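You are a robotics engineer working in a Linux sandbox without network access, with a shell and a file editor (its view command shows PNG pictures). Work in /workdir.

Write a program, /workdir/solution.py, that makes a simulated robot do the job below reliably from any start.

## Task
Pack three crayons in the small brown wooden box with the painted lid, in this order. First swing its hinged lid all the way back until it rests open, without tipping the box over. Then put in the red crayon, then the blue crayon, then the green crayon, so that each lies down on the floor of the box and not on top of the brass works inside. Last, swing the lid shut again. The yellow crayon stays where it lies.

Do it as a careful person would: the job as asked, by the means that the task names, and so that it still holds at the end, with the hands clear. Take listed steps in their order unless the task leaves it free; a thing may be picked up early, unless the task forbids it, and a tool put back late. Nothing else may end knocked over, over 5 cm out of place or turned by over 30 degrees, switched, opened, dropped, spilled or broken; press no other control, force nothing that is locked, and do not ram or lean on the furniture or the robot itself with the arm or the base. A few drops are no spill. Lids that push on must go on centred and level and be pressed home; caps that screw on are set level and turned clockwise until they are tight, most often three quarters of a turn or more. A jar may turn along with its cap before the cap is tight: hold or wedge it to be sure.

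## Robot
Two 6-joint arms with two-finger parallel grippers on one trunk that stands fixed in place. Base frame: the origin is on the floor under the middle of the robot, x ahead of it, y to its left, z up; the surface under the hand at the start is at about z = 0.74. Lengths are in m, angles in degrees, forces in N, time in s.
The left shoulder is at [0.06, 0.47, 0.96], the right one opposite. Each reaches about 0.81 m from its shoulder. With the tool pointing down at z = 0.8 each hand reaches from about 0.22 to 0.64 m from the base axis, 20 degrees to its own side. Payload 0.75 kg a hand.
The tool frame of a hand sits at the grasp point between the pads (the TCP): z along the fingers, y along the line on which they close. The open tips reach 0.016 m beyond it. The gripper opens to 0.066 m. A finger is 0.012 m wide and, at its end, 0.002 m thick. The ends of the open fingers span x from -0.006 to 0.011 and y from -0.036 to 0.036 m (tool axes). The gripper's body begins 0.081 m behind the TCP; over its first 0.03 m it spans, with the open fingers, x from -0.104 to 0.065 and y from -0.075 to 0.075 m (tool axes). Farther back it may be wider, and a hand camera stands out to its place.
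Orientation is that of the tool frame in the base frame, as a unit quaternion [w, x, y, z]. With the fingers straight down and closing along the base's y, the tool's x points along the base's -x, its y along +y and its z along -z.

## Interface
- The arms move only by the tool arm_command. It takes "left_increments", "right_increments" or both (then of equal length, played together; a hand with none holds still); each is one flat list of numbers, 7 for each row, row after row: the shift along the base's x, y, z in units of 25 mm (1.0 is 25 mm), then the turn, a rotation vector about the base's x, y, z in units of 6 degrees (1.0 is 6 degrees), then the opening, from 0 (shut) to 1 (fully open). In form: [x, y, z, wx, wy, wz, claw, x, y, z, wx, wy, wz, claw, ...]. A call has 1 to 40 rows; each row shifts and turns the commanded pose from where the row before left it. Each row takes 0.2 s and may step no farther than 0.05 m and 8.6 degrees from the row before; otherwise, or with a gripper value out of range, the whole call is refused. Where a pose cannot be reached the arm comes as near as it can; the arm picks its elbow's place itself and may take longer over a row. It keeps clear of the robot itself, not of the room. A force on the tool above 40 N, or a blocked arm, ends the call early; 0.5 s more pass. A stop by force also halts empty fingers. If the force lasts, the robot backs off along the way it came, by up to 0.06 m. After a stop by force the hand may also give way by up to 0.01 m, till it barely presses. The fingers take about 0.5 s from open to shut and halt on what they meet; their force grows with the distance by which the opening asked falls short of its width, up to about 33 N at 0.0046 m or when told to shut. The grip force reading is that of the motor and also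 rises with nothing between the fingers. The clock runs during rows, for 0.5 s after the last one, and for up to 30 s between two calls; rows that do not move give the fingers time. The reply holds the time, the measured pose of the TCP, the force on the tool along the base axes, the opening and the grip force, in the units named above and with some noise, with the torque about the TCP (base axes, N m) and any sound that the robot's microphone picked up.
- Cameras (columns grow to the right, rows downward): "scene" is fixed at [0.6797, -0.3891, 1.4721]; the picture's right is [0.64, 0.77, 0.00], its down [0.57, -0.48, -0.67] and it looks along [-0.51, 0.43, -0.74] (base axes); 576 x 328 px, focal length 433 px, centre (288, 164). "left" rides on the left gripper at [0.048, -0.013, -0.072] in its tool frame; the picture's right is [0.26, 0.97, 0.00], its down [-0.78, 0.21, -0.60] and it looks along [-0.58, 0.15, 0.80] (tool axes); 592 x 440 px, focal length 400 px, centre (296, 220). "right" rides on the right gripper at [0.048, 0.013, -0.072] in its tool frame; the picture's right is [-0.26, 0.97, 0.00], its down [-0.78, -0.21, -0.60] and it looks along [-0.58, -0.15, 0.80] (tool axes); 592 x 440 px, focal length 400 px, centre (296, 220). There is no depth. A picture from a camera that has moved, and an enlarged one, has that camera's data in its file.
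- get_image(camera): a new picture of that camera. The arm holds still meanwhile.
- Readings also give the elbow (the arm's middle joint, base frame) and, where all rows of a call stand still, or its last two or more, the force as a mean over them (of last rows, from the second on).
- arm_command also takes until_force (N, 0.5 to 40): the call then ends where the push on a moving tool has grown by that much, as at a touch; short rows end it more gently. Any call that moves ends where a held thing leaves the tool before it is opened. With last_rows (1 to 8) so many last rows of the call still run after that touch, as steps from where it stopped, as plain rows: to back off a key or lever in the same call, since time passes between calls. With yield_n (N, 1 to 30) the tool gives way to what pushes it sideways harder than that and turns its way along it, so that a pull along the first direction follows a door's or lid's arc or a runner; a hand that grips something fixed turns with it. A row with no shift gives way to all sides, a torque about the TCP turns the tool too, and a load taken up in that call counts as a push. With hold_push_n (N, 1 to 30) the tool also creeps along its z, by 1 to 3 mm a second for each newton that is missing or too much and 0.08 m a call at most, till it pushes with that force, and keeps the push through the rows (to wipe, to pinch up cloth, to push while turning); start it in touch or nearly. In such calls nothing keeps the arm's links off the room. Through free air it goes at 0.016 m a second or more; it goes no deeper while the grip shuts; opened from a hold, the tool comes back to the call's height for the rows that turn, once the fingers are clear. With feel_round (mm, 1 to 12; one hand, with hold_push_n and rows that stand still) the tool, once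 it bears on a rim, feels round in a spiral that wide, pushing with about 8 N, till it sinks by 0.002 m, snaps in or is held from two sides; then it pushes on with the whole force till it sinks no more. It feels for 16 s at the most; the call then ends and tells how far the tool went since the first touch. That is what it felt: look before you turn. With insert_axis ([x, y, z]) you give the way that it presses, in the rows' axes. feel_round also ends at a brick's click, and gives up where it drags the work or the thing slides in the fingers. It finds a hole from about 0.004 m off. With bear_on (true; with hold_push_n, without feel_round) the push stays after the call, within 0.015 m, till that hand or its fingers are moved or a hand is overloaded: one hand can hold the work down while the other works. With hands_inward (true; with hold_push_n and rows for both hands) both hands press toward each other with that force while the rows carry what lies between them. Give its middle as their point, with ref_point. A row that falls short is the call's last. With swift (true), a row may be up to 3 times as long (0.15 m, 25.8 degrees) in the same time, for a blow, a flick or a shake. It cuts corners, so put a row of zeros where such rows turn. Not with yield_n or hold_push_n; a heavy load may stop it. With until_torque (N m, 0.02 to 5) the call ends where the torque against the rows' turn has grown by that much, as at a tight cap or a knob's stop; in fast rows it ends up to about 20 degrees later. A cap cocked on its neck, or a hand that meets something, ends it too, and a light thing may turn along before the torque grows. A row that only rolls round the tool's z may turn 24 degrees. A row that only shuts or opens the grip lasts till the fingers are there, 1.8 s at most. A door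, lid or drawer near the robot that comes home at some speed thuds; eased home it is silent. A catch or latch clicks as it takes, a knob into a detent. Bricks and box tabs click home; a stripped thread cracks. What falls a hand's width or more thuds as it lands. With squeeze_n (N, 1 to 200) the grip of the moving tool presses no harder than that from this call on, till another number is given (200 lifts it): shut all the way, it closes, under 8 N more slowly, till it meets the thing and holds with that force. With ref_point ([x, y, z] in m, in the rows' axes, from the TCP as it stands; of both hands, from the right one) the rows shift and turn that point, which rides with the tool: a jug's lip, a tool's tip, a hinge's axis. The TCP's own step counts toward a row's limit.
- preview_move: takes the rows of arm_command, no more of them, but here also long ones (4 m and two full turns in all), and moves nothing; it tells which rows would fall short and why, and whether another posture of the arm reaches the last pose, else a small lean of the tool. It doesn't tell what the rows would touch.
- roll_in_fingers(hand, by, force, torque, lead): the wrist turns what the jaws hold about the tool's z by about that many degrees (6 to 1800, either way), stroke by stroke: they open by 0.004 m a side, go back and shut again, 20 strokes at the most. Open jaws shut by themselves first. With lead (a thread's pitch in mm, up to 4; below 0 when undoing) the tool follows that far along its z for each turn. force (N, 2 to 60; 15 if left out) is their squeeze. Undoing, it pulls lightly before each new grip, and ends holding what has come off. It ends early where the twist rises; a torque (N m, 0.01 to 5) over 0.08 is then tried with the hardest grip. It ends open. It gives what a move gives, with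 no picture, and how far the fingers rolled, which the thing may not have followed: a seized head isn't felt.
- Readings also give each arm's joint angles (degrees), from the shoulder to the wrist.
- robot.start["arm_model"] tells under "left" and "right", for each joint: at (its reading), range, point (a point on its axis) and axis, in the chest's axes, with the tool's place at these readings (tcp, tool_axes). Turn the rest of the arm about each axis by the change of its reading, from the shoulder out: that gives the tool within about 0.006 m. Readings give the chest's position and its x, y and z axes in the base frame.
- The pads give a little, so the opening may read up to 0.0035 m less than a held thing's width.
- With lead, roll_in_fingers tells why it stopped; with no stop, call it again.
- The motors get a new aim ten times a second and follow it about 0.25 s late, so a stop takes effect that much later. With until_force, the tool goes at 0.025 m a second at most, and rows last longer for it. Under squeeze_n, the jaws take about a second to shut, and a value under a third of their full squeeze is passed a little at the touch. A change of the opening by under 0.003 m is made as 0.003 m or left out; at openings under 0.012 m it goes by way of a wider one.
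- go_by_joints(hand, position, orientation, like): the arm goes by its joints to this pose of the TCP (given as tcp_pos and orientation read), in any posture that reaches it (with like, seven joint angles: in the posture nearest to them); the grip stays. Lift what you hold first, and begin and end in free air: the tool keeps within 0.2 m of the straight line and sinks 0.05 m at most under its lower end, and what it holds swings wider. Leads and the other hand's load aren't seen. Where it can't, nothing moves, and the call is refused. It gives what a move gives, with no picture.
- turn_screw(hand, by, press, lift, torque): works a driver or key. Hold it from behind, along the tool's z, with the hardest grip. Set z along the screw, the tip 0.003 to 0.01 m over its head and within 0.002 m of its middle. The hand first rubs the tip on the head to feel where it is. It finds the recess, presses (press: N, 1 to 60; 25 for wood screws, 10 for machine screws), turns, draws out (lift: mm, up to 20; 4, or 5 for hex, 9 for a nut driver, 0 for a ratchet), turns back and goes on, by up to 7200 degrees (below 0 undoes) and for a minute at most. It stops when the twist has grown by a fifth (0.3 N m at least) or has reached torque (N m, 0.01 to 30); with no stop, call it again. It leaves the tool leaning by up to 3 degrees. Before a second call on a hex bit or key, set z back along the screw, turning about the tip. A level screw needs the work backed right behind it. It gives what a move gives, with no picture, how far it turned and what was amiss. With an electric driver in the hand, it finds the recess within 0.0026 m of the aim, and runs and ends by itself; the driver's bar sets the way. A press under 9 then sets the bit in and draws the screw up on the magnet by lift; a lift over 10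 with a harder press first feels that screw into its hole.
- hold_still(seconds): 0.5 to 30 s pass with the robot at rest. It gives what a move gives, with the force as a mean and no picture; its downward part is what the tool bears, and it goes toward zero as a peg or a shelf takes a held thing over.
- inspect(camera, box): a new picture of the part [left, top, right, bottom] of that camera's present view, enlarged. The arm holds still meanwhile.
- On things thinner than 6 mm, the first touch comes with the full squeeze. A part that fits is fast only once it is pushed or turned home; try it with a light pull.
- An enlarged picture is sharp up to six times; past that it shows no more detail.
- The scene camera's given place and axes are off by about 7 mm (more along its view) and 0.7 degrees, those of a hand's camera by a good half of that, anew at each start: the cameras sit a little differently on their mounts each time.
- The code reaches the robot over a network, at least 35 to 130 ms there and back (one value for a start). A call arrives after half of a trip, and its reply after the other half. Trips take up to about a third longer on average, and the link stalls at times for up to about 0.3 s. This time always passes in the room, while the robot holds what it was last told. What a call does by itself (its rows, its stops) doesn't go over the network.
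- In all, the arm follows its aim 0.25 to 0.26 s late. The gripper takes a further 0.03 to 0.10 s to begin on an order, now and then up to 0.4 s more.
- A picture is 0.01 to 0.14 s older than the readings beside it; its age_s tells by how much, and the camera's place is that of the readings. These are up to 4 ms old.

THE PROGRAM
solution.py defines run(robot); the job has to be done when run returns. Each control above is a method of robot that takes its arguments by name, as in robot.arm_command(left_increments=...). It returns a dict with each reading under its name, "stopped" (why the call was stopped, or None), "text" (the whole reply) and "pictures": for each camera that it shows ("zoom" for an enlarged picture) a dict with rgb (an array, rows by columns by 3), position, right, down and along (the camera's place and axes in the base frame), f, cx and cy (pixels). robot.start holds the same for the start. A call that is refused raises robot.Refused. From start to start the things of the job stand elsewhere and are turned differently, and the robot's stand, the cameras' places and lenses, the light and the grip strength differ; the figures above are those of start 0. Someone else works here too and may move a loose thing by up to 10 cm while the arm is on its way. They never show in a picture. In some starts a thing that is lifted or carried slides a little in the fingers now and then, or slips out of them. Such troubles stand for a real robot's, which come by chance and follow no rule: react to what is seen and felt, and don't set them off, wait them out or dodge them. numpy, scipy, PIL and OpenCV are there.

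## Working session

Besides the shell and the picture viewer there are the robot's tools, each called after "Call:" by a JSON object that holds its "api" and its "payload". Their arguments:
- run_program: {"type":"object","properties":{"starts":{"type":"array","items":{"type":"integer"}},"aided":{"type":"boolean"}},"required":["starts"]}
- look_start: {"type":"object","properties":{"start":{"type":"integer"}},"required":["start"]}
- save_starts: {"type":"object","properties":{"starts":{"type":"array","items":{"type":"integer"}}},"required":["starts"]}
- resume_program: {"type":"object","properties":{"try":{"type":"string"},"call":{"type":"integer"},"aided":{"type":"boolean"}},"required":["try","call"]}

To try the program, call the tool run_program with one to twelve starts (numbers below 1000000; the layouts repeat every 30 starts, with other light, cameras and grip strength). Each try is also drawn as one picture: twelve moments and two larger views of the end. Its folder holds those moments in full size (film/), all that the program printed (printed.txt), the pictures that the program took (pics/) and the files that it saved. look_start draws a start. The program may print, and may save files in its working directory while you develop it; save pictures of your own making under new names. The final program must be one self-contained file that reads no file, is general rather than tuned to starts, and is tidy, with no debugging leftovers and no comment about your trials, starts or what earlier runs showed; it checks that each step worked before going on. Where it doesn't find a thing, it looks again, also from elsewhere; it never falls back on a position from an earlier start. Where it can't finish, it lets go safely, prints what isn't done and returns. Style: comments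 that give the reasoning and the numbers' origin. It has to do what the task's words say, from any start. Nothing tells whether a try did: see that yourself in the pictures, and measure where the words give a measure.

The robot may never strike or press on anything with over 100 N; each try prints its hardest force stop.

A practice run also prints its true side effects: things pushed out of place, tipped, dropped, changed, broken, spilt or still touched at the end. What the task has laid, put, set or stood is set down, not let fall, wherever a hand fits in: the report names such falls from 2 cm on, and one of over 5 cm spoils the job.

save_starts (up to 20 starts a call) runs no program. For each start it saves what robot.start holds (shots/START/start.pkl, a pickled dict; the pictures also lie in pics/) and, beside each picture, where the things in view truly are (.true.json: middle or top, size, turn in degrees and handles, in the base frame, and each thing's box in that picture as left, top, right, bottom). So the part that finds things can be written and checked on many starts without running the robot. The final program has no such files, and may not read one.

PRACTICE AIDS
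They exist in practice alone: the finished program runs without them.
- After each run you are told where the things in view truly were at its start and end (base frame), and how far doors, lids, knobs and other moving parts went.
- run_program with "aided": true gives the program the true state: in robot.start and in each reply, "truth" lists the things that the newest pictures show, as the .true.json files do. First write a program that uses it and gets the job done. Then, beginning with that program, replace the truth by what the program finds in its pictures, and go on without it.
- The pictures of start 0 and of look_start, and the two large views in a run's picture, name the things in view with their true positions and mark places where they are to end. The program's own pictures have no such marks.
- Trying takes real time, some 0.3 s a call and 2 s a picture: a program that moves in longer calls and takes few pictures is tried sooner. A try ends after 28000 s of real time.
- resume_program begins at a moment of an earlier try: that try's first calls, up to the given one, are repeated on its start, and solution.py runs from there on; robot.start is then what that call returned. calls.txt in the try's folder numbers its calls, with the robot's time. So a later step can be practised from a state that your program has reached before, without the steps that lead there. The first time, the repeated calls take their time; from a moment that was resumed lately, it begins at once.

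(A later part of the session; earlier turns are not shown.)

```bash
cd /workdir; sed -n 421,900p src/p7_job.py
```

```text
        box = self.belief.box()
        path = box @ tools(np.linspace(start, end, 12))
        self.expect_lid(start, end)
        arm.move(box @ tools(start, PUSH_GAP))
        arm.move(path[:-1], 6 * MM, touching=True)
        arm.move(box @ tools(end, -4 * MM), 2 * MM, touching=True)
        note('pushed', miss=(arm, box @ tools(end, -4 * MM))) #DEV
        arm.move(backed_off(box @ tools(end, PUSH_GAP), [0, STAND_OFF]))

    # -- the crayons --------------------------------------------------------

    def free_slots(self):
        return [slot for slot, (middle, _) in SLOTS.items()
                if all(length(origin(pose) - middle) > 0.03 for pose in self.packed.values())]

    def is_packed(self, colour):
        """Whether the crayon just measured lies flat on the box's floor."""
        pose = inverse(self.belief.box()) @ self.crayon()
        if distance_to(HOLLOW, origin(pose)) < 2 * MM and origin(pose)[2] < FLOOR_LIMIT and abs(pose[2, 0]) < 0.17:
            self.packed[colour] = pose
        return colour in self.packed

    def slot_beside(self):
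        """The free slot along which the crayon just measured lies, if any, and how far it is off the wall."""
        ends = carry(inverse(self.belief.box()) @ self.crayon(), along_crayon([-30, 30]))
        for slot in self.free_slots():
            middle, inward = SLOTS[slot]
            offsets = (ends - middle) @ inward
            if slot != "rear" and -4 * MM < offsets.min() and offsets.max() < 0.028 and 0.02 < ends[:, 2].mean() < 0.056:
                return slot, offsets.mean()
        return None, None

    def pack(self, colour):
        """Look where a crayon is, and tell whether it is packed; if not, bring it a step nearer."""
        if self.held is not None:
            # After a setback with the crayon still in hand: one more try, then a fresh grasp.
            if self.expected and self.entries < 2:
                self.put_in(*self.expected)
            else:
                self.lay_down(self.taken_from)
        self.make_sure_of_lid()
        if self.belief.lid() < LID_OPEN - 8 * DEG:
            self.swing_lid(LID_OPEN)
            return False
        if self.expected is None or not self.measure_in_box(colour, *self.expected):
            self.locate_crayon(colour)
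        self.expected = None
        if self.is_packed(colour):
            return True
        slot, offset = self.slot_beside()
        if slot in ENDS and offset < self.flush:
            self.press_home(slot)
        elif slot:
            self.sweep_to_wall(slot, offset)
        else:
            self.fetch(colour)
        return False

    def fetch(self, colour):
        """Bring the crayon just measured into the easiest free slot, or first to a handier place."""
        room, crayon, slots = self.room(without=colour), self.crayon(), self.free_slots()
        # An end is worth its press only when the long strips are taken or hard to get at.
        extra = {slot: 1 + min(plan_finger(room, hand, slot)[0] for hand in HANDS) if slot in ENDS else 0
                 for slot in slots}

        def best(lying):
            options = [(*plan_packing(room, hand, slot, lying), hand, slot) for hand in HANDS for slot in slots]
            return min(((cost + extra[rest[-1]] - min(extra.values()), *rest) for cost, *rest in options), key=first)

        cost, hold, roll, hand, slot = best(crayon)
        note('direct', colour, cost, hand, slot, hold / [1, DEG, MM], roll / DEG) #DEV
        if cost > 1.3:
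            easier, hold_then, _, taker, _ = best(None)
            if easier + 0.7 < cost and self.relay(colour, room, crayon, taker, hold_then, cost - easier):
                return
        if cost > TOO_COSTLY:
            raise Setback(f"no hand can bring the {colour} crayon into the box")
        if hand != self.surveyor:
            self.survey_box(hand, 0.3)
        self.take(colour, hand, hold, roll)
        self.put_in(hand, slot)

    def relay(self, colour, room, crayon, taker, hold, worth):
        """Lay a crayon where it can be taken with a better hold, if that costs less than it is worth."""
        self.park()
        views = self.overviews[:2] + [self.picture("scene")]
        cost, hold, roll, spot, giver = min(
            ((*plan_relay(room, hand, crayon, taker, hold, views), hand) for hand in HANDS), key=first)
        note('relay', cost, giver, taker, hold / [1, DEG, MM], roll / DEG, crayon_place(spot)) #DEV
        if cost > min(worth, TOO_COSTLY):
            return False
        self.take(colour, giver, hold, roll)
        self.lay_down(spot)
        return True

    def take(self, colour, hand, hold, roll):
        arm, held = self.arms[hand], held_crayon(hold)
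        planned = self.crayon()
        in_box = origin(planned)[2] > TABLE_Z + 0.015
        if hand != self.witness:
            found = (self.measure_in_box if in_box else self.measure_on_table)(colour, hand)
            if not found or displacement(CRAYON, planned, self.crayon()) > 0.025:
                raise Setback(f"the {colour} crayon is not where it was")
        self.travel(hand, backed_off(gripping(self.crayon(), held, roll), STAND_OFF), CRAYON_OPENING)
        view = self.picture(hand)
        self.belief.loosen("crayon", [2.5 * MM, 2.5 * MM, 0, 2 * DEG, 0])
        share = self.belief.see_crayon(view, colour, seen=self.shown_in_box(view) if in_box else None)
        note('hover', share, crayon=self) #DEV
        if not share:
            raise Setback(f"the {colour} crayon is not where it was")
        grasp = gripping(self.crayon(), held, roll)
        arm.move(backed_off(grasp, [0.026, 0.014]))
        arm.settle(backed_off(grasp, 0.014), 1.5 * MM)
        # Aiming 2 mm too low lets the table itself set the depth of the grasp.
        arm.move(shift(-2 * MM * EZ) @ grasp, CREEPING, touching=True)
        note('down', miss=(arm, grasp)) #DEV
        arm.grip(0, squeeze_n=30)
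        note('grip', arm.width, miss=(arm, grasp)) #DEV
        if not 7 * MM < arm.width < 12.5 * MM:
            raise Setback(f"the fingers missed the {colour} crayon")
        self.loose.pop(colour, None)
        self.carried, self.taken_from, self.entries = colour, self.crayon(), 0
        self.held = self.first_held = shift(carry(inverse(arm.tool()), origin(grasp)) * [1, 0, 1]) @ held
        arm.move(backed_off(grasp, STAND_OFF))

    def check_hold(self, hand):
        """Measure the crayon between the fingers anew, since it may have slid on the way."""
        arm, view = self.arms[hand], self.picture(hand)
        if arm.width < CRAYON_RADIUS:
            raise Setback(f"the {self.carried} crayon slipped out of the fingers")
        before = self.held #DEV
        self.held = find_crayon_in_hand(view, self.belief.mount(hand), self.carried, self.held)
        note('hold', (crayon_place(inverse(before) @ self.held) / [MM, MM, MM, DEG, DEG]).round(1), held=(self, arm)) #DEV
        view.hide(carry(inverse(self.belief.mount(hand)) @ self.held, corners(CRAYON)), 3)
        return view

    def let_go(self, arm, opening):
        arm.grip(opening)
        self.held = None

    def lay_down(self, pose):
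        """Set the held crayon down in this pose. If it has swivelled, the table swivels it back."""
        hand, = self.out
        arm, tool, self.expected = self.arms[hand], gripping(pose, self.first_held, 0), None
        self.travel(hand, backed_off(tool, STAND_OFF))
        arm.move(backed_off(tool, 0.012))
        arm.move(shift(-2 * MM * EZ) @ tool, CREEPING, touching=True)
        note('laid', miss=(arm, tool)) #DEV
        self.let_go(arm, CRAYON_OPENING)
        self.loose[self.carried] = pose
        arm.move(backed_off(tool, STAND_OFF))

    def put_in(self, hand, slot):
        """Slide the held crayon into a slot till its point stands on the floor, and let go."""
        arm = self.arms[hand]

        def tools():
            return gripping(way_in(slot, entry), self.held, entry[2])

        def look():
            self.track_box([self.check_hold(hand)], 0.3, search=False)
            if entry_cost(self.room(), hand, slot, self.held, entry[None])[0] > 2 * cost + 2:
                raise Setback(f"the {self.carried} crayon has slid in the fingers")

        self.expected, self.flush = (hand, slot), FLUSH
        self.entries += 1
        cost, entry = plan_entry(self.room(), hand, slot, self.held)
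        note('entry', cost, entry / [1, DEG, DEG, MM]) #DEV
        if cost > TOO_COSTLY / self.entries:
            raise Setback(f"the {self.carried} crayon cannot go in as it is held")
        self.approach_box(hand, tools()[0])
        look()
        arm.move(self.belief.box() @ tools()[:2])
        look()
        arm.settle(self.belief.box() @ tools()[1])
        # Where the point stalls on the works, or a finger on the rear rim, try again a little aside.
        for aside in (0, -2.5 * MM, (2.5 if slot == "rear" else -5) * MM):
            path = self.belief.box() @ shift(aside * SLOTS[slot][1]) @ tools()
            arm.move(path[2 - bool(aside):], 2 * MM, touching=True)
            note('  in', aside, miss=(arm, path[-1])) #DEV
            if origin(arm.tool())[2] < origin(path[-1])[2] + 7 * MM:
                break
        note('inserted', miss=(arm, path[-1]), held=(self, arm), peek=self) #DEV
        self.let_go(arm, RELEASE_OPENING)
        arm.move(backed_off(arm.tool(), STAND_OFF))

    def bring_finger(self, slot, way, span):
        """Bring a fingertip to the second point of a way. Gives the arm, that tip, a function
        for the tool at points of the way, and one that tells at which point the tip is."""
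        cost, opening, tip, tools, hand = min(
            ((*plan_finger(self.room(), hand, slot, way, span), hand) for hand in HANDS),
            key=lambda option: option[0] + 0.5 * (option[-1] != self.surveyor))
        if cost > TOO_COSTLY:
            raise Setback("no finger can get at the crayon in the box")
        arm, self.expected = self.arms[hand], (hand, slot)
        if hand != self.surveyor:
            self.survey_box(hand, 0.3)
        self.approach_box(hand, tools(way[0]), opening)
        box, (middle, inward) = self.belief.box(), SLOTS[slot]
        arm.move(box @ tools(way[1] + [0, 2 * MM]))
        arm.settle(box @ tools(way[1]), 0.8 * MM)

        def reached():
            spot = carry(inverse(box) @ arm.tool(), tip)
            note('  tip', spot / MM) #DEV
            return np.array([(spot - middle) @ inward, spot[2]])

        return arm, tip, lambda points: box @ tools(points), reached

    def sweep_to_wall(self, slot, offset):
        """Nudge a crayon that lies askew or has rolled onto an edge flat against the slot's wall.
        The fingertip passes 3 mm over the comb and rises at the last, which rolls the crayon back."""
        start = max(offset + 13 * MM, 15 * MM)
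        middle, end = (-5 * MM, 3 * MM) if slot in ENDS else (origin(inverse(self.belief.box()) @ self.crayon())[0], 0)
        way = np.array([(start, 0.095), (start, 0.06), (start, 0.037), (0.012, 0.036), (end, 0.042), (0.012, 0.044)])
        arm, _, tools, reached = self.bring_finger(slot, way, middle + np.array([-8, 4]) * MM)
        arm.move(tools(way[2:4]), 2 * MM, touching=True)
        reached() #DEV
        arm.move(tools(way[4]), 0.7 * MM, touching=True)
        reached() #DEV
        self.flush = 3 * FLUSH
        arm.move(tools(way[[5, 0]]), CREEPING)

    def press_home(self, slot):
        """Press the crayon that hangs at an end down to the floor. Under the 20 N of an ordinary
        push fit it eases through the pinch by a millimetre or two in each 8 s. A finger on its
        inner half would roll it over, so the finger is set with care and leans towards the wall."""
        arm, tip, tools, reached = self.bring_finger(slot, PRESS_WAY, PRESS_SPAN)
        way = PRESS_WAY.copy()
        arm.move(tools(way[2]), 2 * MM, touching=True)
        for _ in range(3):
            miss = reached()[0] - PRESS_WAY[2, 0]
            if abs(miss) < 1.2 * MM:
                break
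            way[:, 0] -= 0.8 * miss
            arm.move(tools(way[1:3]), 2 * MM, touching=True)
        start, top = arm.tool(), reached()[1]
        lean = -EZ - 0.12 * self.belief.box()[:3, :3] @ SLOTS[slot][1]
        force, height = 20, top
        arm.bear_down(start, tip, np.outer(np.linspace(0, force, 15), lean))
        for _ in range(40):
            arm.bear_down(shift((height - top) * EZ) @ start, tip, np.outer([force] * 30, lean))
            before, (inset, height) = height, reached()
            note('press', force) #DEV
            stalled = before - height < 0.3 * MM
            if inset > 2.5 * MM or stalled and (height < 0.036 or force > 22):
                break
            force += 4 * stalled
        self.flush = -np.inf   # if it still hangs, it has to be set straight first
        arm.move(tools(PRESS_WAY[0]))

    # -- all of it ----------------------------------------------------------

    def persist(self, attempt, *arguments):
        """Repeat an attempt until it reports that its step is done."""
        setbacks = 0
        for _ in range(18):
            try:
                if attempt(*arguments):
                    return True
            except Setback as why:
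                print("Setback:", why)
                self.back_out()
                setbacks += 1
                if setbacks >= 3 and self.held is None:
                    self.doubt([*HANDS, "scene"])
                    setbacks = 0
        return False

    def do(self):
        """Do the steps in their order; gives those that are left undone."""
        steps = [("open the lid", self.swing_lid, LID_OPEN),
                 *((f"pack the {colour} crayon", self.pack, colour) for colour in COLOURS[:3]),
                 ("shut the lid", self.swing_lid, 0.0)]
        with contextlib.suppress(Setback):
            self.get_ready()
            while steps and self.persist(*steps[0][1:]):
                print("Done:", steps.pop(0)[0])
        with contextlib.suppress(Setback):
            if self.held is not None:
                self.lay_down(self.taken_from)
            self.park()
        return [step[0] for step in steps]


def run(robot):
    undone = Job(robot).do()
    if undone:
        print("Not done:", ", ".join(undone))
```

```bash
cd /workdir; cat src/p5_plan.py
```

```text
# ---------------------------------------------------------------------------
# Planning. Every limit adds a risk of exp(-room to spare / scale), so a sum of
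# risks under about 1 keeps all of them; matters of taste are added to that sum.
# ---------------------------------------------------------------------------

# From shoulder to wrist, with the elbow bent by 24 degrees. In a straighter arm
# the joints' friction alone reads as the 40 N at which the robot stops.
LONGEST_REACH = 0.5925
JOINT_LOW = np.array([-120, -60, 0, -130, 14, -166]) * DEG
JOINT_HIGH = np.array([120, 68, 165, 130, 123, 166]) * DEG
CLUTTER_Z, TALL_CLUTTER_Z = TABLE_Z + 0.06, TABLE_Z + 0.25   # wool and trays; the lantern
FLOOR = block((-80, 80), (-55, 55), (0, 20))
CRANK = block((80, 118), (0, 35), (5, 55))
SWEPT_BY_BOX = block((-80, 118), (-68, 90), (0, 190))
FINGER_POINTS = np.vstack([FINGER_END + part * (FINGER_WAIST - FINGER_END)
                           for part in (0, 0.1, 0.2, 0.33, 0.47, 0.63, 0.8, 1)] + [FINGER_ROOT])
PAD_MIDDLE, PAD_HALF, PAD_END = 3.1 * MM, 4.9 * MM, 16 * MM
TAB_OPENING, CRAYON_OPENING, RELEASE_OPENING = 0.060, 0.022, 0.015
STAND_OFF, PUSH_GAP = 0.035, 0.018


def danger(spare, scale):
    """exp(-spare / scale), continued as a straight line once the limit is well passed."""
    x = -np.asarray(spare) / scale
    return np.exp(np.minimum(x, 2)) * (1 + np.maximum(x - 2, 0))


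def distance_to_box(points):
    """Distance from the walls, floor, works and crank (box frame). To the touch the barrel
    has domed ends, which the pictures do not show."""
    wall = np.stack([np.abs(distance_to(grown(HOLLOW, 4 * MM)[:, :2], points[..., :2])) - 4 * MM,
                     points[..., 2] - BODY[1, 2]], axis=-1)
    return np.minimum.reduce([
        length(np.maximum(wall, 0)) + 3 * np.minimum(wall.max(-1), 0),   # thin, but no way leads through it
        distance_to(BARREL_AXIS + np.outer([-1, 1], BARREL_HALF * EX), points) - BARREL_RADIUS,
        *(distance_to(part, points) for part in (FLOOR, WORKS, CRANK))])


def distance_to_crayon(pose, points):
    return distance_to(block((-42, 40), (0, 0), (0, 0)), carry(inverse(pose), points)) - CRAYON_RADIUS


class Room:
    """What an arm must keep clear of: the box, the sewing machine, crayons, and clutter."""

    def __init__(self, box, lid_angles, machine, crayons, spots=()):
        self.box, self.lid_angles, self.machine, self.crayons = box, lid_angles, machine, list(crayons)
        self.spots = np.array([origin(pose)[:2] for pose in [box, *self.crayons, *spots]])

    def risk(self, hand, tools, opening, lid_angle=None, wary=0.0, held=None, low=False, on_tab=False):
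        """The risk of each tool pose. With on_tab the fingers may touch the tab, with low
        they may go down to the table; wary widens all margins; held is a crayon in the tool."""
        shape = tools.shape[:-2]
        tools = tools.reshape(-1, 4, 4)
        q, wrist = joints(hand, tools), carry(tools, -WRIST_TO_TCP * EZ)
        total = (danger(LONGEST_REACH - length(wrist - SHOULDER[hand]), 4 * MM)
                 + danger(np.minimum(q - JOINT_LOW, JOINT_HIGH - q).min(1), 4 * DEG))
        near = total < 20
        total[~near] += 200
        if near.any():
            wary, *angles = (np.broadcast_to(value, shape).ravel()[near] for value in
                             (wary, *(self.lid_angles if lid_angle is None else [lid_angle])))
            spheres = gripper_spheres(hand)
            forearm = np.linspace(wrist[near], elbow(hand, q[near]), 7, axis=1)[:, 1:-1]
            body = np.concatenate([carry(tools[near], spheres[:, :3]), forearm], axis=1)
            fingers = np.vstack(both_fingers(FINGER_POINTS, opening))
            if held is not None:
                fingers = np.vstack([fingers, carry(held, along_crayon([-48, 0, 20, 48]) + CRAYON_RADIUS * EZ)])
            total[near] += np.minimum(200, self._contact_risk(
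                carry(tools[near], fingers), body, np.append(spheres[:, 3], [0.04] * 5),
                angles, on_tab, wary, low))
        return total.reshape(shape)

    def _contact_risk(self, fingers, body, radii, angles, on_tab, wary, low):
        def gaps(frame, distance):
            return (distance(carry(frame, fingers)).min(1) - wary,
                    (distance(carry(frame, body)) - radii).min(1) - wary)

        def from_cuboids(*cuboids):
            return lambda points: np.minimum.reduce([distance_to(c, points) for c in cuboids])

        to_box = inverse(self.box)
        finger_gap, body_gap = gaps(to_box, distance_to_box)
        risk = danger(finger_gap + MM, 2 * MM) + danger(body_gap - 3 * MM, 4 * MM)
        lid = from_cuboids(LID) if on_tab else from_cuboids(LID, TAB)
        finger_gap, body_gap = np.min([gaps(inverse(lid_pose(each)) @ to_box, lid) for each in angles], axis=0)
        risk += danger(finger_gap + MM, 1.2 * MM if on_tab else 2 * MM) + danger(body_gap - 3 * MM, 4 * MM)
        risk += danger(np.minimum(*gaps(np.eye(4), from_cuboids(DECK))) - 8 * MM, 5 * MM)
        if self.machine is not None:
            machine = from_cuboids(MACHINE_FRAME, MACHINE_LEVER, MACHINE_BED - 15 * MM * EZ, SILL, WALL)
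            risk += danger(np.minimum(*gaps(inverse(self.machine), machine)) - 12 * MM, 8 * MM)
        lowest = fingers[..., 2].min(1) - wary
        for pose in self.crayons if lowest.min() < CLUTTER_Z else ():
            risk += danger(distance_to_crayon(pose, fingers).min(1) - wary, 2 * MM)
        risk += danger(lowest - (TABLE_Z - 10 * MM if low else TABLE_Z + 15 * MM), 2 * MM)
        # Away from the things of the job nothing was surveyed, so the hand stays high there.
        away = length(body[:, :-5, None, :2] - self.spots).min(-1)
        ceiling = np.clip(CLUTTER_Z + away - 0.22, CLUTTER_Z, TALL_CLUTTER_Z)
        return risk + danger((body[:, :-5, 2] - radii[:-5] - ceiling).min(1) - wary, 5 * MM)


def plan(cost, low, high, count=1500, rounds=50, size=48):
    """The least cost within these bounds and its parameters, by differential evolution."""
    rng = np.random.default_rng(count)
    crowd = scatter(low, high, count)
    values = cost(crowd)
    for _ in range(rounds):
        order = np.argsort(values)[:size]
        crowd, values = crowd[order], values[order]
        good, a, b = (crowd[rng.integers(among, size=size)] for among in (size // 5, size, size))
        young = crowd + rng.uniform(0.4, 0.9, (size, 1)) * (good - crowd + a - b)
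        young = np.clip(np.where(rng.random(crowd.shape) < 0.85, young, crowd), low, high)
        tried = cost(young)
        crowd, values = np.where((tried < values)[:, None], young, crowd), np.minimum(tried, values)
    return values.min(), crowd[values.argmin()]


def backed_off(tool, by):
    return tool @ shift(-np.multiply.outer(by, EZ))


def plan_route(room, hand, start, goal, opening, held=None):
    """Joint angles along a safe way between two postures, and its risk."""
    steps = np.linspace(0, 1, 21)
    # The straight way in joint space, bent by two humps whose sizes are searched for.
    humps = np.stack([np.interp(steps, [0, 0.25, 0.75, 1], peak) for peak in ([0, 1, 0, 0], [0, 0, 1, 0])], 1)
    ends = origin(forward(hand, [start, goal]))

    def route(p):
        bends = np.zeros((len(p), 2, 6))
        bends[..., [0, 1, 2, 4]] = p.reshape(-1, 2, 4)
        return start + np.outer(steps, goal - start) + humps @ bends

    def risk(p):
        tools = forward(hand, route(p))
        wary = np.minimum(0.25 * length(origin(tools)[..., None, :] - ends).min(-1), 0.025)
        risks = room.risk(hand, tools, opening, wary=wary, held=held)
        return np.maximum(risks - np.maximum(risks[:, :1] * (1 - steps) ** 3, risks[:, -1:] * steps ** 3), 0).max(1)

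    bends = np.zeros(8)
    if risk(bends[None])[0] > 0.3:
        most = np.array([20, 35, 35, 30] * 2) * DEG
        _, bends = plan(lambda p: risk(p) + 0.3 * length(p), -most, most, 100, 12, 20)
    return risk(bends[None])[0], route(bends[None])[0]


def plan_view(room, hand, lens, points, q, distance=0.22, seen=None, unlike=()):
    """A tool pose whose camera sees these points past its open fingers.

    lens is a view whose pose is the camera's mount; seen(eyes) gives the share of the
    points that shows from there; unlike lists camera places to keep away from.
    """
    middle = points.mean(0)

    def tools(p):
        turned = turn(p[:, :3] * [1, 1, 0]) @ turn(EZ, p[:, 2]) @ DOWN
        aim = origin(lens.pose) + lens.rays(p[:, 3:5] * lens.size) * p[:, 5:]
        return shift(middle) @ turned @ shift(-aim)

    def cost(p):
        poses = tools(p)
        eyes = origin(poses @ lens.pose)
        missed = 1 - lens.shows(lens.project(carry(inverse(poses), points)), 25).mean(1)
        return (room.risk(hand, poses, FULL_OPENING, wary=15 * MM) + 4 * missed
                + (4 * (1 - seen(eyes)) if seen else 0) + 2 * np.log(p[:, 5] / distance) ** 2
                + sum(2.5 * danger(length(unit(eyes - middle) - unit(eye - middle)), 0.25) for eye in unlike[-2:])
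                + 2 * (1 - unit(eyes - middle)[:, 2]) + 0.06 * length(joints(hand, poses) - q))

    value, best = plan(cost, [-0.9, -0.9, -4, 0.35, 0.15, 0.7 * distance],
                       [0.9, 0.9, 4, 0.65, 0.6, 1.6 * distance], 2000, 25)
    return value, tools(best[None])[0]


def blend(p, start, end, angles):
    """Parameters at these lid angles, from those at the start (first half) and at the end."""
    part = np.clip((np.asarray(angles) - start) / (end - start), 0, 1)[..., None]
    at_start, at_end = np.split(p, 2, axis=-1)
    return at_start * (1 - part) + at_end * part


def leaning(p):
    """The tool's attitude for a lean about x, a lean about y and a twist, from straight down."""
    return turn(EX, p[..., 0]) @ turn(EY, p[..., 1]) @ turn(EZ, p[..., 2]) @ DOWN


# The spot on each side of the tab that the pads should cover: near its free end,
# so that the fingertips clear the lid while the tab swivels between them.
TAB_SIDES = np.array([(-20, -64, 76.5), (20, -64, 76.5)]) * MM


def plan_pinch(room, hand, start, end):
    """How to raise the lid by its tab: the cost, and the tool in the box frame for lid angles."""
    angles = np.linspace(start, end, 4)

    def tools(p, at):
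        p = blend(p, start, end, at)
        return (shift(carry(lid_pose(at), TAB_SIDES.mean(0))) @ leaning(p)
                @ shift(-p[..., 3:4] * EX - p[..., 4:5] * EZ))

    def cost(p):
        local = tools(p[:, None], angles)
        sides = carry(inverse(local) @ lid_pose(angles), TAB_SIDES)
        depth = PAD_END - sides[..., 2]
        on_pad = np.minimum(depth, PAD_HALF + 0.25 * depth - np.abs(sides[..., 0] - PAD_MIDDLE))
        askew = length((sides[..., 0, :] - sides[..., 1, :])[..., ::2]) / (20 * MM)
        poses = room.box @ local
        ends = np.concatenate([poses[:, ::3], backed_off(poses[:, ::3], STAND_OFF)], axis=1)
        return ((room.risk(hand, poses, 0.042, angles, on_tab=True)
                 + danger(on_pad.min(-1) - MM, 1.5 * MM)).max(1)
                + 0.5 * room.risk(hand, ends, TAB_OPENING, np.tile(angles[::3], 2), on_tab=True).max(1)
                + (askew ** 2 + 20 * local[..., 1, 1] ** 2).mean(1)   # a skew grip would turn the box
                + 0.03 * (p[:, 0] ** 2 + p[:, 5] ** 2))

    options = []
    for twist in (-90 * DEG, 90 * DEG):
        low = [-75 * DEG, -35 * DEG, twist - 20 * DEG, 0, -3 * MM]
        high = [75 * DEG, 35 * DEG, twist + 20 * DEG, 6 * MM, 13 * MM]
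        options.append(plan(cost, low * 2, high * 2))
    value, best = min(options, key=first)
    note('   pinch',hand,value,(best*([1/DEG]*3+[1000]*2+[1/DEG]*3+[1000]*2)).round()) #DEV
    return value, lambda at: tools(best, at)


SHUT_FINGERS = np.vstack(both_fingers(np.linspace(FINGER_END, FINGER_WAIST, 21)[:14].reshape(-1, 3), 0))


def plan_push(room, hand, start, end):
    """How to push the lid round with shut fingers: the cost, and the tool in the box frame
    for lid angles and a gap between fingers and lid."""
    angles = np.linspace(start, end, 5)
    face, side = (LID[1, 2], 1) if end < start else (LID[0, 2], -1)

    def sunk(local, rim):
        """How deep the fingers reach through the lid's face, not counting so wide a rim."""
        points = carry(local, SHUT_FINGERS)
        over = (np.abs(points[..., :2]) < LID[1, :2] - rim).all(-1)
        return np.where(over, side * (face - points[..., 2]), -0.05).max(-1)

    def on_lid(p, at):
        p = blend(p, start, end, at)
        return (shift(p[..., 3:4] * EX + p[..., 4:5] * EY + face * EZ) @ turn(EX, at) @ leaning(p)
                @ shift(-PAD_MIDDLE * EX - PAD_END * EZ))

    def tools(p, at, gap):
        local = on_lid(p, at)
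        return lid_pose(at) @ shift(np.multiply.outer(side * (sunk(local, MM) + gap), EZ)) @ local

    def spread(p):
        """The twist and the place along the hinge at the end count from those at the start."""
        return p + np.hstack([0 * p[:, :5], p[:, :5] * [0, 0, 1, 1, 0]])

    def cost(p):
        each = spread(p)[:, None]
        local = on_lid(each, angles)
        # Where a finger's flank meets the lid's edge, it must not slope so that it rides over it.
        slope = (sunk(local, MM) - sunk(local, 11 * MM)) / (10 * MM)
        clear = room.box @ tools(each, angles[::4], PUSH_GAP)
        ends = np.concatenate([clear, backed_off(clear, STAND_OFF)], axis=1)
        return ((room.risk(hand, room.box @ tools(each, angles, 6 * MM), 0, angles) + 0.5 * slope ** 4).max(1)
                + 0.5 * room.risk(hand, ends, 0, np.tile(angles[::4], 2), wary=3 * MM).max(1)
                + 0.05 * ((p[:, [0, 1, 5, 6, 7]] ** 2).sum(1) + (p[:, 3] / 0.05) ** 2)
                + 0.1 * ((p[:, 9] - p[:, 4]) / 0.02) ** 2 + 0.3 * ramp(np.abs(each[:, 0, 8]), 0.06, 0.08))

    high = np.array([75 * DEG, 70 * DEG, 4, 66 * MM, -25 * MM, 75 * DEG, 70 * DEG, 1, 5 * MM, -25 * MM])
    low = np.where(high < 0, -48 * MM, -high)
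    value, best = plan(cost, low, high)
    note('   push',hand,value,(best*([1/DEG]*3+[1000]*2+[1/DEG]*3+[1000]*2)).round()) #DEV
    return value, lambda at, gap=0.0: tools(spread(best[None])[0], at, gap)


# The four strips of floor around the works: where a crayon lies in each, against the wall, and
# the way in from that wall. Each takes one crayon. The front one is 13 mm wide and the rear
# one 16 mm. At the ends the barrel leaves a pinch of 9 mm, with room again under it.
SLOTS = {"front": (np.array([0, -42, 25]) * MM, EY), "rear": (np.array([0, 42, 25]) * MM, -EY),
         "crank end": (np.array([67, 0, 25]) * MM, -EX), "far end": (np.array([-67, 0, 25]) * MM, EX)}
ENDS = ("crank end", "far end")

# The fingers fit into none of them, so the crayon goes in aslant till its point rests on the
# floor, and only then is let go. The point's way there: back, in from the wall, and up. Just
# over the comb it brushes the wall, which guides it more exactly than the arm could.
WAY_IN = np.array([(20, 12, 75), (10, 5, 32), (7, -1.5, 21), (3, -0.5, 7), (0, 0, 0.5)]) * MM

# A hold: which way round, the crayon's pitch between the pads, and where along it they sit.
HOLD_LOW, HOLD_HIGH = [-1, -42 * DEG, -35 * MM], [1, 42 * DEG, -8 * MM]
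# An entry: which way along the strip, the slope, the roll about the crayon, how far the point goes.
ENTRY_LOW, ENTRY_HIGH = [-1, 24 * DEG, -40 * DEG, 37 * MM], [1, 50 * DEG, 40 * DEG, 54 * MM]


def either_way(p):
    return np.where(p > 0, 1.0, -1.0)


def held_crayon(hold):
    """The crayon in the tool frame; its axis is 4.5 mm up from the fingertips' lowest corner."""
    way, pitch, spot = np.moveaxis(hold, -1, 0)
    depth = (4.5 * MM - PAD_HALF * np.abs(np.sin(pitch))) / np.cos(pitch)
    return (shift(PAD_MIDDLE * EX + np.multiply.outer(PAD_END - depth, EZ)) @ turn(EZ, np.pi * (way > 0))
            @ turn(EY, -pitch) @ shift(-np.multiply.outer(spot, EX)))


def gripping(crayon, held, roll):
    """The tool pose that has the crayon in this pose."""
    return crayon @ turn(EX, np.pi + roll) @ inverse(held)


def way_in(slot, entry):
    """The crayon's poses (box frame) along WAY_IN."""
    middle, inward = SLOTS[slot]
    way, slope, roll, point = np.moveaxis(entry[..., None, :], -1, 0)
    back, inset, up = WAY_IN.T
    if slot in ENDS:
        inset = np.where(inset > 0, inset, inset.min())   # off the wall, the barrel would roll it over
        # The point goes to the front wall, so that the blunt end clears the rear one.
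        way, point = np.full_like(way, -inward[0]), HOLLOW[1, 1] - 2 * MM - CRAYON_RADIUS * np.sin(slope)
    along = either_way(way)[..., None] * np.cross(EZ, inward)
    # To the touch a crayon is a square bar, so it needs more room when it is rolled.
    half = CRAYON_RADIUS * (np.cos(roll) + np.abs(np.sin(roll)))
    points = (middle + along * (point - back)[..., None] + inward * (inset + half - CRAYON_RADIUS)[..., None]
              + EZ * (up + half * np.cos(slope) - CRAYON_RADIUS)[..., None])
    # The rear strip has room to keep the fingers off the wall by a slight skew.
    heading = np.arctan2(along[..., 1], along[..., 0]) + either_way(way) * (slot == "rear") * 4 * DEG
    return shift(points) @ turn(EZ, heading) @ turn(EY, slope) @ shift(-CRAYON_HALF * EX)


def entry_cost(room, hand, slot, held, entry):
    crayons = room.box @ way_in(slot, entry)[:, [0, 2, -1]]
    tools = gripping(crayons, held[..., None, :, :], entry[:, 2:3])
    point = carry(crayons[:, -1], CRAYON_HALF * EX)[:, None]
    lying = point - unit(crayons[:, -1:, :3, 0] * [1, 1, 0]) * np.linspace(0.005, 0.09, 12)[:, None]
    crowding = sum(danger(distance_to_crayon(other, lying).min(1) - CRAYON_RADIUS, 2 * MM)
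                   for other in room.crayons)
    return (room.risk(hand, tools, RELEASE_OPENING).max(1) + crowding
            + ((entry[:, 1] - 24 * DEG) / (40 * DEG)) ** 2 + ((entry[:, 3] - 47 * MM) / (30 * MM)) ** 2
            + (entry[:, 2] / ((100 if slot == "rear" else 13) * DEG)) ** 2)


def grasp_cost(room, hand, crayon, hold, roll):
    """The cost of taking a crayon from this pose, or of laying it there."""
    tools = gripping(crayon, held_crayon(hold), roll)
    way = np.stack([tools, backed_off(tools, STAND_OFF)], axis=1)
    return (room.risk(hand, way, CRAYON_OPENING, low=True).max(1)
            + 0.3 * (roll / (15 * DEG)) ** 2 + 0.3 * hold[:, 1] ** 2 + 0.1 * ((hold[:, 2] + 0.022) / 0.02) ** 2
            + 0.15 * (hold[:, 0] > 0))   # that way round the fingers hide most of it from their camera


def plan_packing(room, hand, slot, crayon=None):
    """The cost of bringing a crayon into a slot with one hand, the hold, and the roll of the
    grasp. Without a crayon it is the cost for one that lies just right."""
    def cost(p):
        total = entry_cost(room, hand, slot, held_crayon(p[:, :3]), p[:, 4:])
        return total + (0.6 * p[:, 1] ** 2 if crayon is None else grasp_cost(room, hand, crayon, p[:, :3], p[:, 3]))

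    value, best = plan(cost, [*HOLD_LOW, -25 * DEG, *ENTRY_LOW], [*HOLD_HIGH, 25 * DEG, *ENTRY_HIGH], 1200, 35, 40)
    plan_packing.last=best #DEV
    return value, best[:3], best[3]


def plan_entry(room, hand, slot, held):
    """The cost of the best way into a slot for a crayon held like this, and that entry."""
    return plan(lambda p: entry_cost(room, hand, slot, held, p), ENTRY_LOW, ENTRY_HIGH, 400, 20, 30)


# Ways of a fingertip: in from a slot's middle, and up from the table. It presses
# in front of the barrel's axis, or the crayon would see-saw over the barrel's end.
PRESS_WAY = np.array([(-1, 95), (-1, 58), (-1, 46), (-1, 32)]) * MM
PRESS_SPAN = np.array([-12, 10]) * MM


def plan_finger(room, hand, slot, way=PRESS_WAY, span=PRESS_SPAN):
    """How to take one fingertip along a way, somewhere in a span of the slot's length, with the other
    finger outside the wall. Gives the cost, the opening, that fingertip (tool frame), and the tool
    (box frame) for points of the way."""
    middle, inward = SLOTS[slot]
    across = np.abs(inward)

    def tip(p):
        side = either_way(leaning(p)[..., :3, 1] @ inward)
        return PAD_MIDDLE * EX + PAD_END * EZ + np.multiply.outer(side * (p[..., 4] / 2 + MM), EY)

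    def tools(p, points):
        spots = middle * across + p[..., 3:4] * across[[1, 0, 2]] + np.asarray(points) @ [inward, EZ]
        return shift(spots) @ leaning(p) @ shift(-tip(p))

    def cost(p):
        return (room.risk(hand, room.box @ tools(p[:, None], way), p[0, 4], low=True).max(1) + 4 * p[:, 4]
                + 0.4 * length(p[:, :2]) ** 2 + ((p[:, 3] - span[1]) / 0.025) ** 2)

    options = []
    for twist, opening in itertools.product(np.array([0, 180]) - 90 * across[0], (0.028, FULL_OPENING)):
        centre = np.array([0, 0, twist * DEG, span.mean(), opening])
        half = [*(25 + 20 * across[:2]) * DEG, 40 * DEG, np.ptp(span) / 2, 0]
        options.append(plan(cost, centre - half, centre + half, 200, 20, 20))
    value, best = min(options, key=first)
    note('   press', hand, slot, value, best / [DEG, DEG, DEG, MM, MM]) #DEV
    return value, best[4], tip(best), lambda points: tools(best, points)


def plan_relay(room, giver, crayon, taker, hold, views):
    """Where one hand should lay a crayon down so that a hand can take it with the given hold.
    Gives the cost, the first hand's hold and roll, and the crayon's new pose."""
    around = lattice(block((-75, 75), (-36, 36), (-5, -5)), (7, 5, 1))
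    # The table is convex, so it surely is under every place between the things on it.
    hull = cv2.convexHull(room.spots.astype(np.float32))

    def laid(p):
        return on_table(p[..., 4:]) @ shift(CRAYON_RADIUS * EZ)

    def cost(p):
        poses, level = laid(p), np.zeros(len(p))
        points = carry(poses, around)
        bare = np.max([evidence(view, "table", points[..., None, :], 0) for view in views], axis=0)
        gap = np.min([distance_to(SWEPT_BY_BOX, carry(inverse(room.box), points)),
                      *(distance_to_crayon(other, points) for other in room.crayons)], axis=(0, 2))
        inside = [cv2.pointPolygonTest(hull, spot, True) for spot in p[:, 4:6].tolist()]
        return (grasp_cost(room, giver, crayon, p[:, :3], p[:, 3])
                + grasp_cost(room, giver, poses, p[:, :3], level)
                + grasp_cost(room, taker, poses, np.tile(hold, (len(p), 1)), level)
                + 3 * (1 - bare.mean(1)) + danger(gap, 8 * MM) + danger(np.add(inside, 0.04), 0.015))

    value, best = plan(cost, [*HOLD_LOW, -35 * DEG, 0.29, -0.2, -4], [1, 42 * DEG, 0.015, 35 * DEG, 0.55, 0.25, 4])
    return value, best[:3], best[3], laid(best)
```

```bash
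cd /workdir; cat src/p1_geom.py src/p6_arm.py
```

```text
import contextlib
import copy
import itertools

import cv2
import numpy as np
from scipy import ndimage
from scipy.spatial.transform import Rotation

DEG = np.pi / 180
MM = 1e-3
EX, EY, EZ = np.eye(3)
HANDS = ("left", "right")
def note(*a, **k): pass #DEV


# ---------------------------------------------------------------------------
# Poses (4 x 4 matrices; all of these also take stacks of them)
# ---------------------------------------------------------------------------

def unit(v):
    v = np.asarray(v, float)
    return v / (np.linalg.norm(v, axis=-1, keepdims=True) + 1e-12)


def length(v):
    return np.linalg.norm(v, axis=-1)


def shift(v):
    v = np.asarray(v, float)
    pose = np.tile(np.eye(4), v.shape[:-1] + (1, 1))
    pose[..., :3, 3] = v
    return pose


def turn(axis, angle=1.0):
    """Rotation about an axis through the origin, or by a rotation vector."""
    v = np.asarray(axis, float) * np.asarray(angle, float)[..., None]
    pose = shift(np.zeros_like(v))
    pose[..., :3, :3] = Rotation.from_rotvec(v.reshape(-1, 3)).as_matrix().reshape(v.shape + (3,))
    return pose


def rotation_vector(pose):
    flat = Rotation.from_matrix(pose[..., :3, :3].reshape(-1, 3, 3)).as_rotvec()
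    return flat.reshape(pose.shape[:-2] + (3,))


def inverse(pose):
    return np.linalg.inv(pose)


def origin(pose):
    return pose[..., :3, 3]


def carry(pose, points):
    """A point (3) or points (n x 3) of a pose's frame, in the frame around it."""
    points = np.asarray(points, float)
    if points.ndim == 1:
        return pose[..., :3, :3] @ points + origin(pose)
    return points @ np.swapaxes(pose[..., :3, :3], -1, -2) + origin(pose)[..., None, :]


def small_motion(six):
    return shift(six[:3]) @ turn(six[3:6])


# ---------------------------------------------------------------------------
# The arm
# ---------------------------------------------------------------------------

# Link lengths and joint ranges as in robot.start["arm_model"].
SHOULDER = {"left": np.array([0.06, 0.47, 0.96]), "right": np.array([0.06, -0.47, 0.96])}
UPPER_ARM, FOREARM, WRIST_TO_TCP = 0.30586, 0.3, 0.19972
ELBOW_KINK = 11.226 * DEG
FULL_OPENING = 0.066
DOWN = turn(EY, np.pi)


def forward(hand, q):
    """Tool pose for waist, shoulder, elbow, forearm roll, wrist pitch and wrist roll."""
    q = np.moveaxis(np.asarray(q, float), -1, 0)
    upper = UPPER_ARM * np.array([np.sin(ELBOW_KINK), 0, np.cos(ELBOW_KINK)])
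    return (shift(SHOULDER[hand]) @ turn(EZ, q[0]) @ turn(EY, q[1]) @ shift(upper)
            @ turn(EY, q[2]) @ shift(FOREARM * EZ) @ turn(EZ, q[3]) @ turn(EY, q[4])
            @ turn(EZ, q[5]) @ shift(WRIST_TO_TCP * EZ))


def joints(hand, tool):
    """The elbow-up solution; out of reach it comes with a straight elbow."""
    wrist = carry(tool, -WRIST_TO_TCP * EZ) - SHOULDER[hand]
    waist = np.arctan2(wrist[..., 1], wrist[..., 0])
    cosine = (length(wrist) ** 2 - UPPER_ARM ** 2 - FOREARM ** 2) / (2 * UPPER_ARM * FOREARM)
    bend = np.arccos(np.clip(cosine, -1, 1))
    upper = (np.arctan2(length(wrist[..., :2]), wrist[..., 2])
             - np.arctan2(FOREARM * np.sin(bend), UPPER_ARM + FOREARM * np.cos(bend)))
    m = turn(EY, -upper - bend) @ turn(EZ, -waist) @ tool
    return np.stack([waist, upper - ELBOW_KINK, bend + ELBOW_KINK,
                     np.arctan2(m[..., 1, 2], m[..., 0, 2]),
                     np.arccos(np.clip(m[..., 2, 2], -1, 1)),
                     np.arctan2(m[..., 2, 1], -m[..., 2, 0])], axis=-1)


def tcp_slope(hand, q, point=(0, 0, 0)):
    """For each joint, how the TCP, or another point of the tool, moves with it."""
    return (carry(forward(hand, q + 1e-5 * np.eye(6)), point) - carry(forward(hand, q), point)) / 1e-5


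def nominal_mount(hand):
    """The hand camera in the tool frame, as the pictures' data give it."""
    side = 1 if hand == "left" else -1
    along = unit([-0.5768, 0.1530 * side, 0.8024])
    right = unit(np.cross(along, EZ))
    mount = shift([0.0484, -0.0128 * side, -0.0725])
    mount[:3, :3] = np.stack([right, np.cross(along, right), along], axis=1)
    return mount


# ---------------------------------------------------------------------------
# Shapes (sizes measured in calibrated pictures)
# ---------------------------------------------------------------------------

def block(x, y, z):
    """Low and high corner of a cuboid, from three ranges in mm."""
    return np.array([x, y, z], float).T * MM


def corners(cuboid):
    return np.array(list(itertools.product(*cuboid.T)))


def displacement(cuboid, before, after):
    return length(carry(after, corners(cuboid)) - carry(before, corners(cuboid))).max()


def grown(cuboid, by):
    return cuboid + np.array([[-by], [by]])


def lattice(cuboid, counts):
    return np.array(list(itertools.product(*map(np.linspace, *cuboid, counts))))


def distance_to(cuboid, points):
    """Signed distance of points from a cuboid."""
    d = np.maximum(cuboid[0] - points, points - cuboid[1])
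    return length(np.maximum(d, 0)) + np.minimum(d.max(-1), 0)


# Box frame: origin on the table under the box's middle, x along the hinge
# towards the crank, y towards the hinge, z up. Lid and tab are given shut.
TABLE_Z = 0.74
BODY = block((-80, 80), (-55, 55), (0, 70))
HOLLOW = block((-72, 72), (-47, 47), (20, 70))
LID = block((-80.2, 80.2), (-55.2, 55.3), (70.5, 81))
TAB = block((-19.6, 19.6), (-68.2, -55), (74, 79.5))
COMB = block((-49.3, 49.3), (-34.2, -12), (31, 34))
WORKS = block((-50, 50), (-34, 5), (20, 34))
BARREL_AXIS, BARREL_RADIUS, BARREL_HALF = np.array([0, 18, 38]) * MM, 13 * MM, 50 * MM
HINGE = np.array([0, 55.2, 69.8]) * MM
LID_OPEN = 100 * DEG
ROUNDING = {"body": 4 * MM, "lid": 4.2 * MM, "tab": 2.4 * MM}

# Crayon frame: origin in its middle, x towards the point.
CRAYON_HALF, CRAYON_RADIUS, CONE_START = 45 * MM, 5 * MM, 31 * MM
CRAYON = block((-45, 45), (-5, 5), (-5, 5))
BAND = np.array([-31.8, -17.8]) * MM

# The sewing machine, from the table under its middle with y towards its blue head.
MACHINE_BED = block((-90, 90), (-200, 205), (0, 60))
MACHINE_HEAD = block((-45, 45), (73, 145), (135, 255))
MACHINE_FRAME = block((-55, 55), (-200, 145), (60, 265))
MACHINE_LEVER = block((5, 35), (120, 185), (110, 140))
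# It stands square on the table, so it also tells where the window sill overhangs from behind.
SILL = block((160, 900), (-2000, 2000), (245, 325))
WALL = block((230, 900), (-2000, 2000), (0, 2000))

# The robot's own deck (base frame), and a finger from its pad's plane outward (tool frame).
DECK = block((-250, 185), (-620, 620), (780, 835))
FINGER_END = np.array([(8, 0, 16), (-1.8, 0, 16), (8, 2, 16), (-1.8, 2, 16)]) * MM
FINGER_WAIST = np.array([(24, 5.5, -44), (-23, 5, -44), (20.2, 27.8, -44), (-18, 27.8, -44)]) * MM
FINGER_ROOT = np.array([(26, 8, -60), (-23, 8, -81), (26, 38, -62), (-18, 42, -81)]) * MM


def lid_pose(angle):
    return shift(HINGE) @ turn(-EX, angle) @ shift(-HINGE)


def on_table(place):
    """The pose for x, y and a turn about the vertical."""
    return shift(place * [1, 1, 0] + TABLE_Z * EZ) @ turn(EZ, place[..., 2])


def crayon_pose(place):
    """The pose for x, y, z, the heading of the point and how far it dips."""
    return shift(place[..., :3]) @ turn(EZ, place[..., 3]) @ turn(EY, place[..., 4])


def crayon_place(pose):
    x, y, z = pose[:3, 0]
    return np.array([*origin(pose), np.arctan2(y, x), np.arctan2(-z, np.hypot(x, y))])


def along_crayon(millimetres):
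    return np.outer(millimetres, MM * EX)


def both_fingers(points, opening):
    return [(points + opening / 2 * EY) * [1, side, 1] for side in (-1, 1)]


def gripper_spheres(hand):
    """Centres and radii that cover the gripper behind its fingers (tool frame)."""
    rail = [(x, y, -96, 16) for x in (-8, 20) for y in (-47, -24, 0, 24, 47)]
    rail += [(x, y, z, 2) for x in (-18, 30) for y in (-60, 60) for z in (-83, -110)]
    cameras = [(54, -14 if hand == "left" else 14, -81, 13), (-76, 0, -112, 31), (-42, 0, -125, 25)]
    wrist = [(0, 0, -135, 34), (0, 0, -168, 36), (-32, 0, -172, 30), (0, 0, -200, 38)]
    return np.array(rail + cameras + wrist) * MM


def elbow(hand, q):
    reach, rise = np.sin(q[..., 1] + ELBOW_KINK), np.cos(q[..., 1] + ELBOW_KINK)
    return SHOULDER[hand] + UPPER_ARM * np.stack(
        [reach * np.cos(q[..., 0]), reach * np.sin(q[..., 0]), rise], axis=-1)


def first(option):
    return option[0]


def optimise(score, crowd, spread, rounds=6, bounds=(-np.inf, np.inf), keep=24, brood=16):
    """The best of a crowd of candidates that is bred on with ever smaller steps, and its score."""
    rng = np.random.default_rng(len(crowd))
    values = score(crowd)
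    for k in range(rounds):
        best = np.argsort(-values)[:keep]
        young = np.repeat(crowd[best], brood, axis=0)
        young = np.clip(young + rng.normal(size=young.shape) * spread * 0.65 ** k, *bounds)
        crowd, values = np.vstack([crowd[best], young]), np.hstack([values[best], score(young)])
    return crowd[values.argmax()], values.max()


def scatter(low, high, count):
    return np.random.default_rng(count).uniform(low, high, (count, len(low)))


# ---------------------------------------------------------------------------
# Moving an arm whose joints are soft and sticky
# ---------------------------------------------------------------------------

class Setback(Exception):
    """A step went otherwise than planned; it is worth looking again and starting it anew."""


# Travel of the tool in one row of 0.2 s; a degree of turn counts as 4.3 mm.
BRISK, GENTLE, CREEPING = 30 * MM, 8 * MM, 3 * MM
# With the elbow straighter than this, friction reads as over 30 N on the tool. It then
# turns slowly, and a stop by force does not yet mean that the arm has met something.
STRETCHED = ELBOW_KINK + 34 * DEG
STIFFNESS = np.array([130, 220, 1000, 70, 1000, 35])   # N m per radian, from force and lag readings


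class Arm:
    def __init__(self, robot, hand, belief):
        self.robot, self.hand, self.belief = robot, hand, belief
        self.opening = FULL_OPENING
        self.way = np.zeros(6, int)      # the direction in which each joint last turned
        self.trim = np.zeros(6)          # the lead that each joint still lacked in recent moves
        self.read(robot.start)
        self.aim, self.aim_known = forward(hand, self.q), False   # the commanded pose

    def read(self, reply):
        w, x, y, z = reply[self.hand + "_orientation"]
        pose = shift(reply[self.hand + "_tcp_pos"]) @ turn(Rotation.from_quat([x, y, z, w]).as_rotvec())
        self.q, self.width = joints(self.hand, pose), reply[self.hand + "_grip_width"]
        self.belief.arm_moved(self.hand, self.q)

    def tool(self):
        return self.belief.tool(self.hand, self.q)

    def aim_for(self, q):
        """The command that leaves the joints at q: it must lead them by their sag under gravity
        and, in the direction they turn, by their friction (degrees, from command minus reading)."""
        upper, fore = np.sin(q[1] + ELBOW_KINK), np.sin(q[1] + q[2])
        sag = np.array([0, 1.35 * upper + 0.55 * fore, 0.4 * fore, 0, 0, 0])
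        friction = np.array([0.14, 0.48 + 0.5 * abs(sag[1]), 0.4, 0.15, 0.22, 0.1])
        q = q + (friction * self.way - sag) * DEG + self.trim
        q[2] = max(q[2], ELBOW_KINK + 9 * DEG)   # a straighter arm counts as out of reach
        q[5] = np.clip(q[5], -174 * DEG, 174 * DEG)
        return forward(self.hand, q)

    def rows_to(self, aim):
        step, twist = origin(aim) - origin(self.aim), rotation_vector(aim @ inverse(self.aim))
        count = 1 + int(max(length(step) / 0.048, length(twist) / (8.4 * DEG)))
        self.aim = aim
        return [[*step / count / 0.025, *twist / count / (6 * DEG), self.opening / FULL_OPENING]] * count

    def synchronise(self):
        """Rows count from the commanded pose, which no reading tells; a move by joints sets it."""
        self.way[:] = 0
        self.aim = self.aim_for(self.q)
        x, y, z, w = Rotation.from_matrix(self.aim[:3, :3]).as_quat().tolist()
        try:
            self.read(self.robot.go_by_joints(hand=self.hand, position=origin(self.aim).tolist(),
                                              orientation=[w, x, y, z]))
            self.aim_known = True
        except self.robot.Refused:
            self.aim = forward(self.hand, self.q)

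    def send(self, rows, **options):
        for start in range(0, len(rows), 40):
            increments = np.ravel(rows[start:start + 40]).tolist()
            reply = self.robot.arm_command(**{self.hand + "_increments": increments}, **options)
            self.read(reply)
            if reply["stopped"] or "out of reach" in reply["text"]:
                self.aim, self.aim_known = forward(self.hand, self.q), False   # it is now about where the arm stands
                raise Setback(reply["stopped"] or "a pose was out of reach")

    def follow(self, path, pace, touching=False, retries=2):
        """Go through these joint readings and come to rest."""
        path = np.vstack([self.q, path])
        turns = np.abs(np.diff(path, axis=0))
        turns[:, 2] *= 1 + 2.5 * ramp(path[1:, 2], STRETCHED, STRETCHED - 6 * DEG)
        travel = np.maximum(length(np.diff(origin(forward(self.hand, path)), axis=0)), 4.3 * MM / DEG * turns.max(1))
        passed = np.append(0, np.cumsum(travel + 1e-9))
        stops = np.linspace(0, passed[-1], 2 + int(passed[-1] / pace))
        postures = np.stack([np.interp(stops, passed, column) for column in path.T], axis=1)
        rows, run = [], np.zeros(6)
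        for before, q in zip(postures, postures[1:]):
            way = np.where(np.abs(q - before) > 0.005 * DEG, np.sign(q - before), 0).astype(int)
            run = np.where(way == self.way, run, 0) + np.abs(q - before)
            self.way = way
            rows += self.rows_to(self.aim_for(q))
        try:
            self.send(rows + 2 * self.rows_to(self.aim))
        except Setback as why:
            if self.q[2] > STRETCHED or "force" not in str(why) or not retries:
                raise
            note('retry', self.q / DEG) #DEV
            self.synchronise()
            reached = length(postures[:-1] - self.q).argmin()
            return self.follow(postures[reached + 1:], 0.6 * pace, touching, retries - 1)
        if not touching:
            lack = np.clip(path[-1] - self.q, -0.6 * DEG, 0.6 * DEG)
            self.trim += 0.3 * lack * (run > 0.15 * DEG)

    def move(self, tools, pace=GENTLE, touching=False):
        """Take the tool through these true poses."""
        self.follow(self.belief.readings(self.hand, np.asarray(tools)), pace, touching)

    def settle(self, tool, tolerance=1.2 * MM):
        """Mend what a move left over. The shoulder is too sticky for such small steps, so the
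        other joints make them, which costs a fraction of a degree in the tool's attitude."""
        for _ in range(3):
            miss = origin(tool) - origin(self.tool())
            if length(miss) < tolerance:
                return
            if length(miss) > 5 * MM:
                self.move(tool, CREEPING)
                continue
            slope = np.diag([1, 0, 1, 1, 1, 0]) @ tcp_slope(self.hand, self.q)
            self.follow(self.q + slope @ np.linalg.solve(slope.T @ slope + 1e-3 * np.eye(3), miss), CREEPING)

    def bear_down(self, tool, point, forces):
        """Keep this true pose, with a point of the tool pushing down; one force vector for each row."""
        q = self.belief.readings(self.hand, tool)
        gives = forces @ tcp_slope(self.hand, q, point).T / STIFFNESS
        self.way[:] = [0, 1, 0, 0, 0, 0]
        self.send([row for give in gives for row in self.rows_to(self.aim_for(q + give))])

    def grip(self, opening, **options):
        """Set the fingers, with the arm's command eased so that it pushes on nothing."""
        self.way[:] = 0
        rows = self.rows_to(self.aim_for(self.q))
        self.opening = opening
        self.send(rows + 3 * self.rows_to(self.aim), **options)
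```

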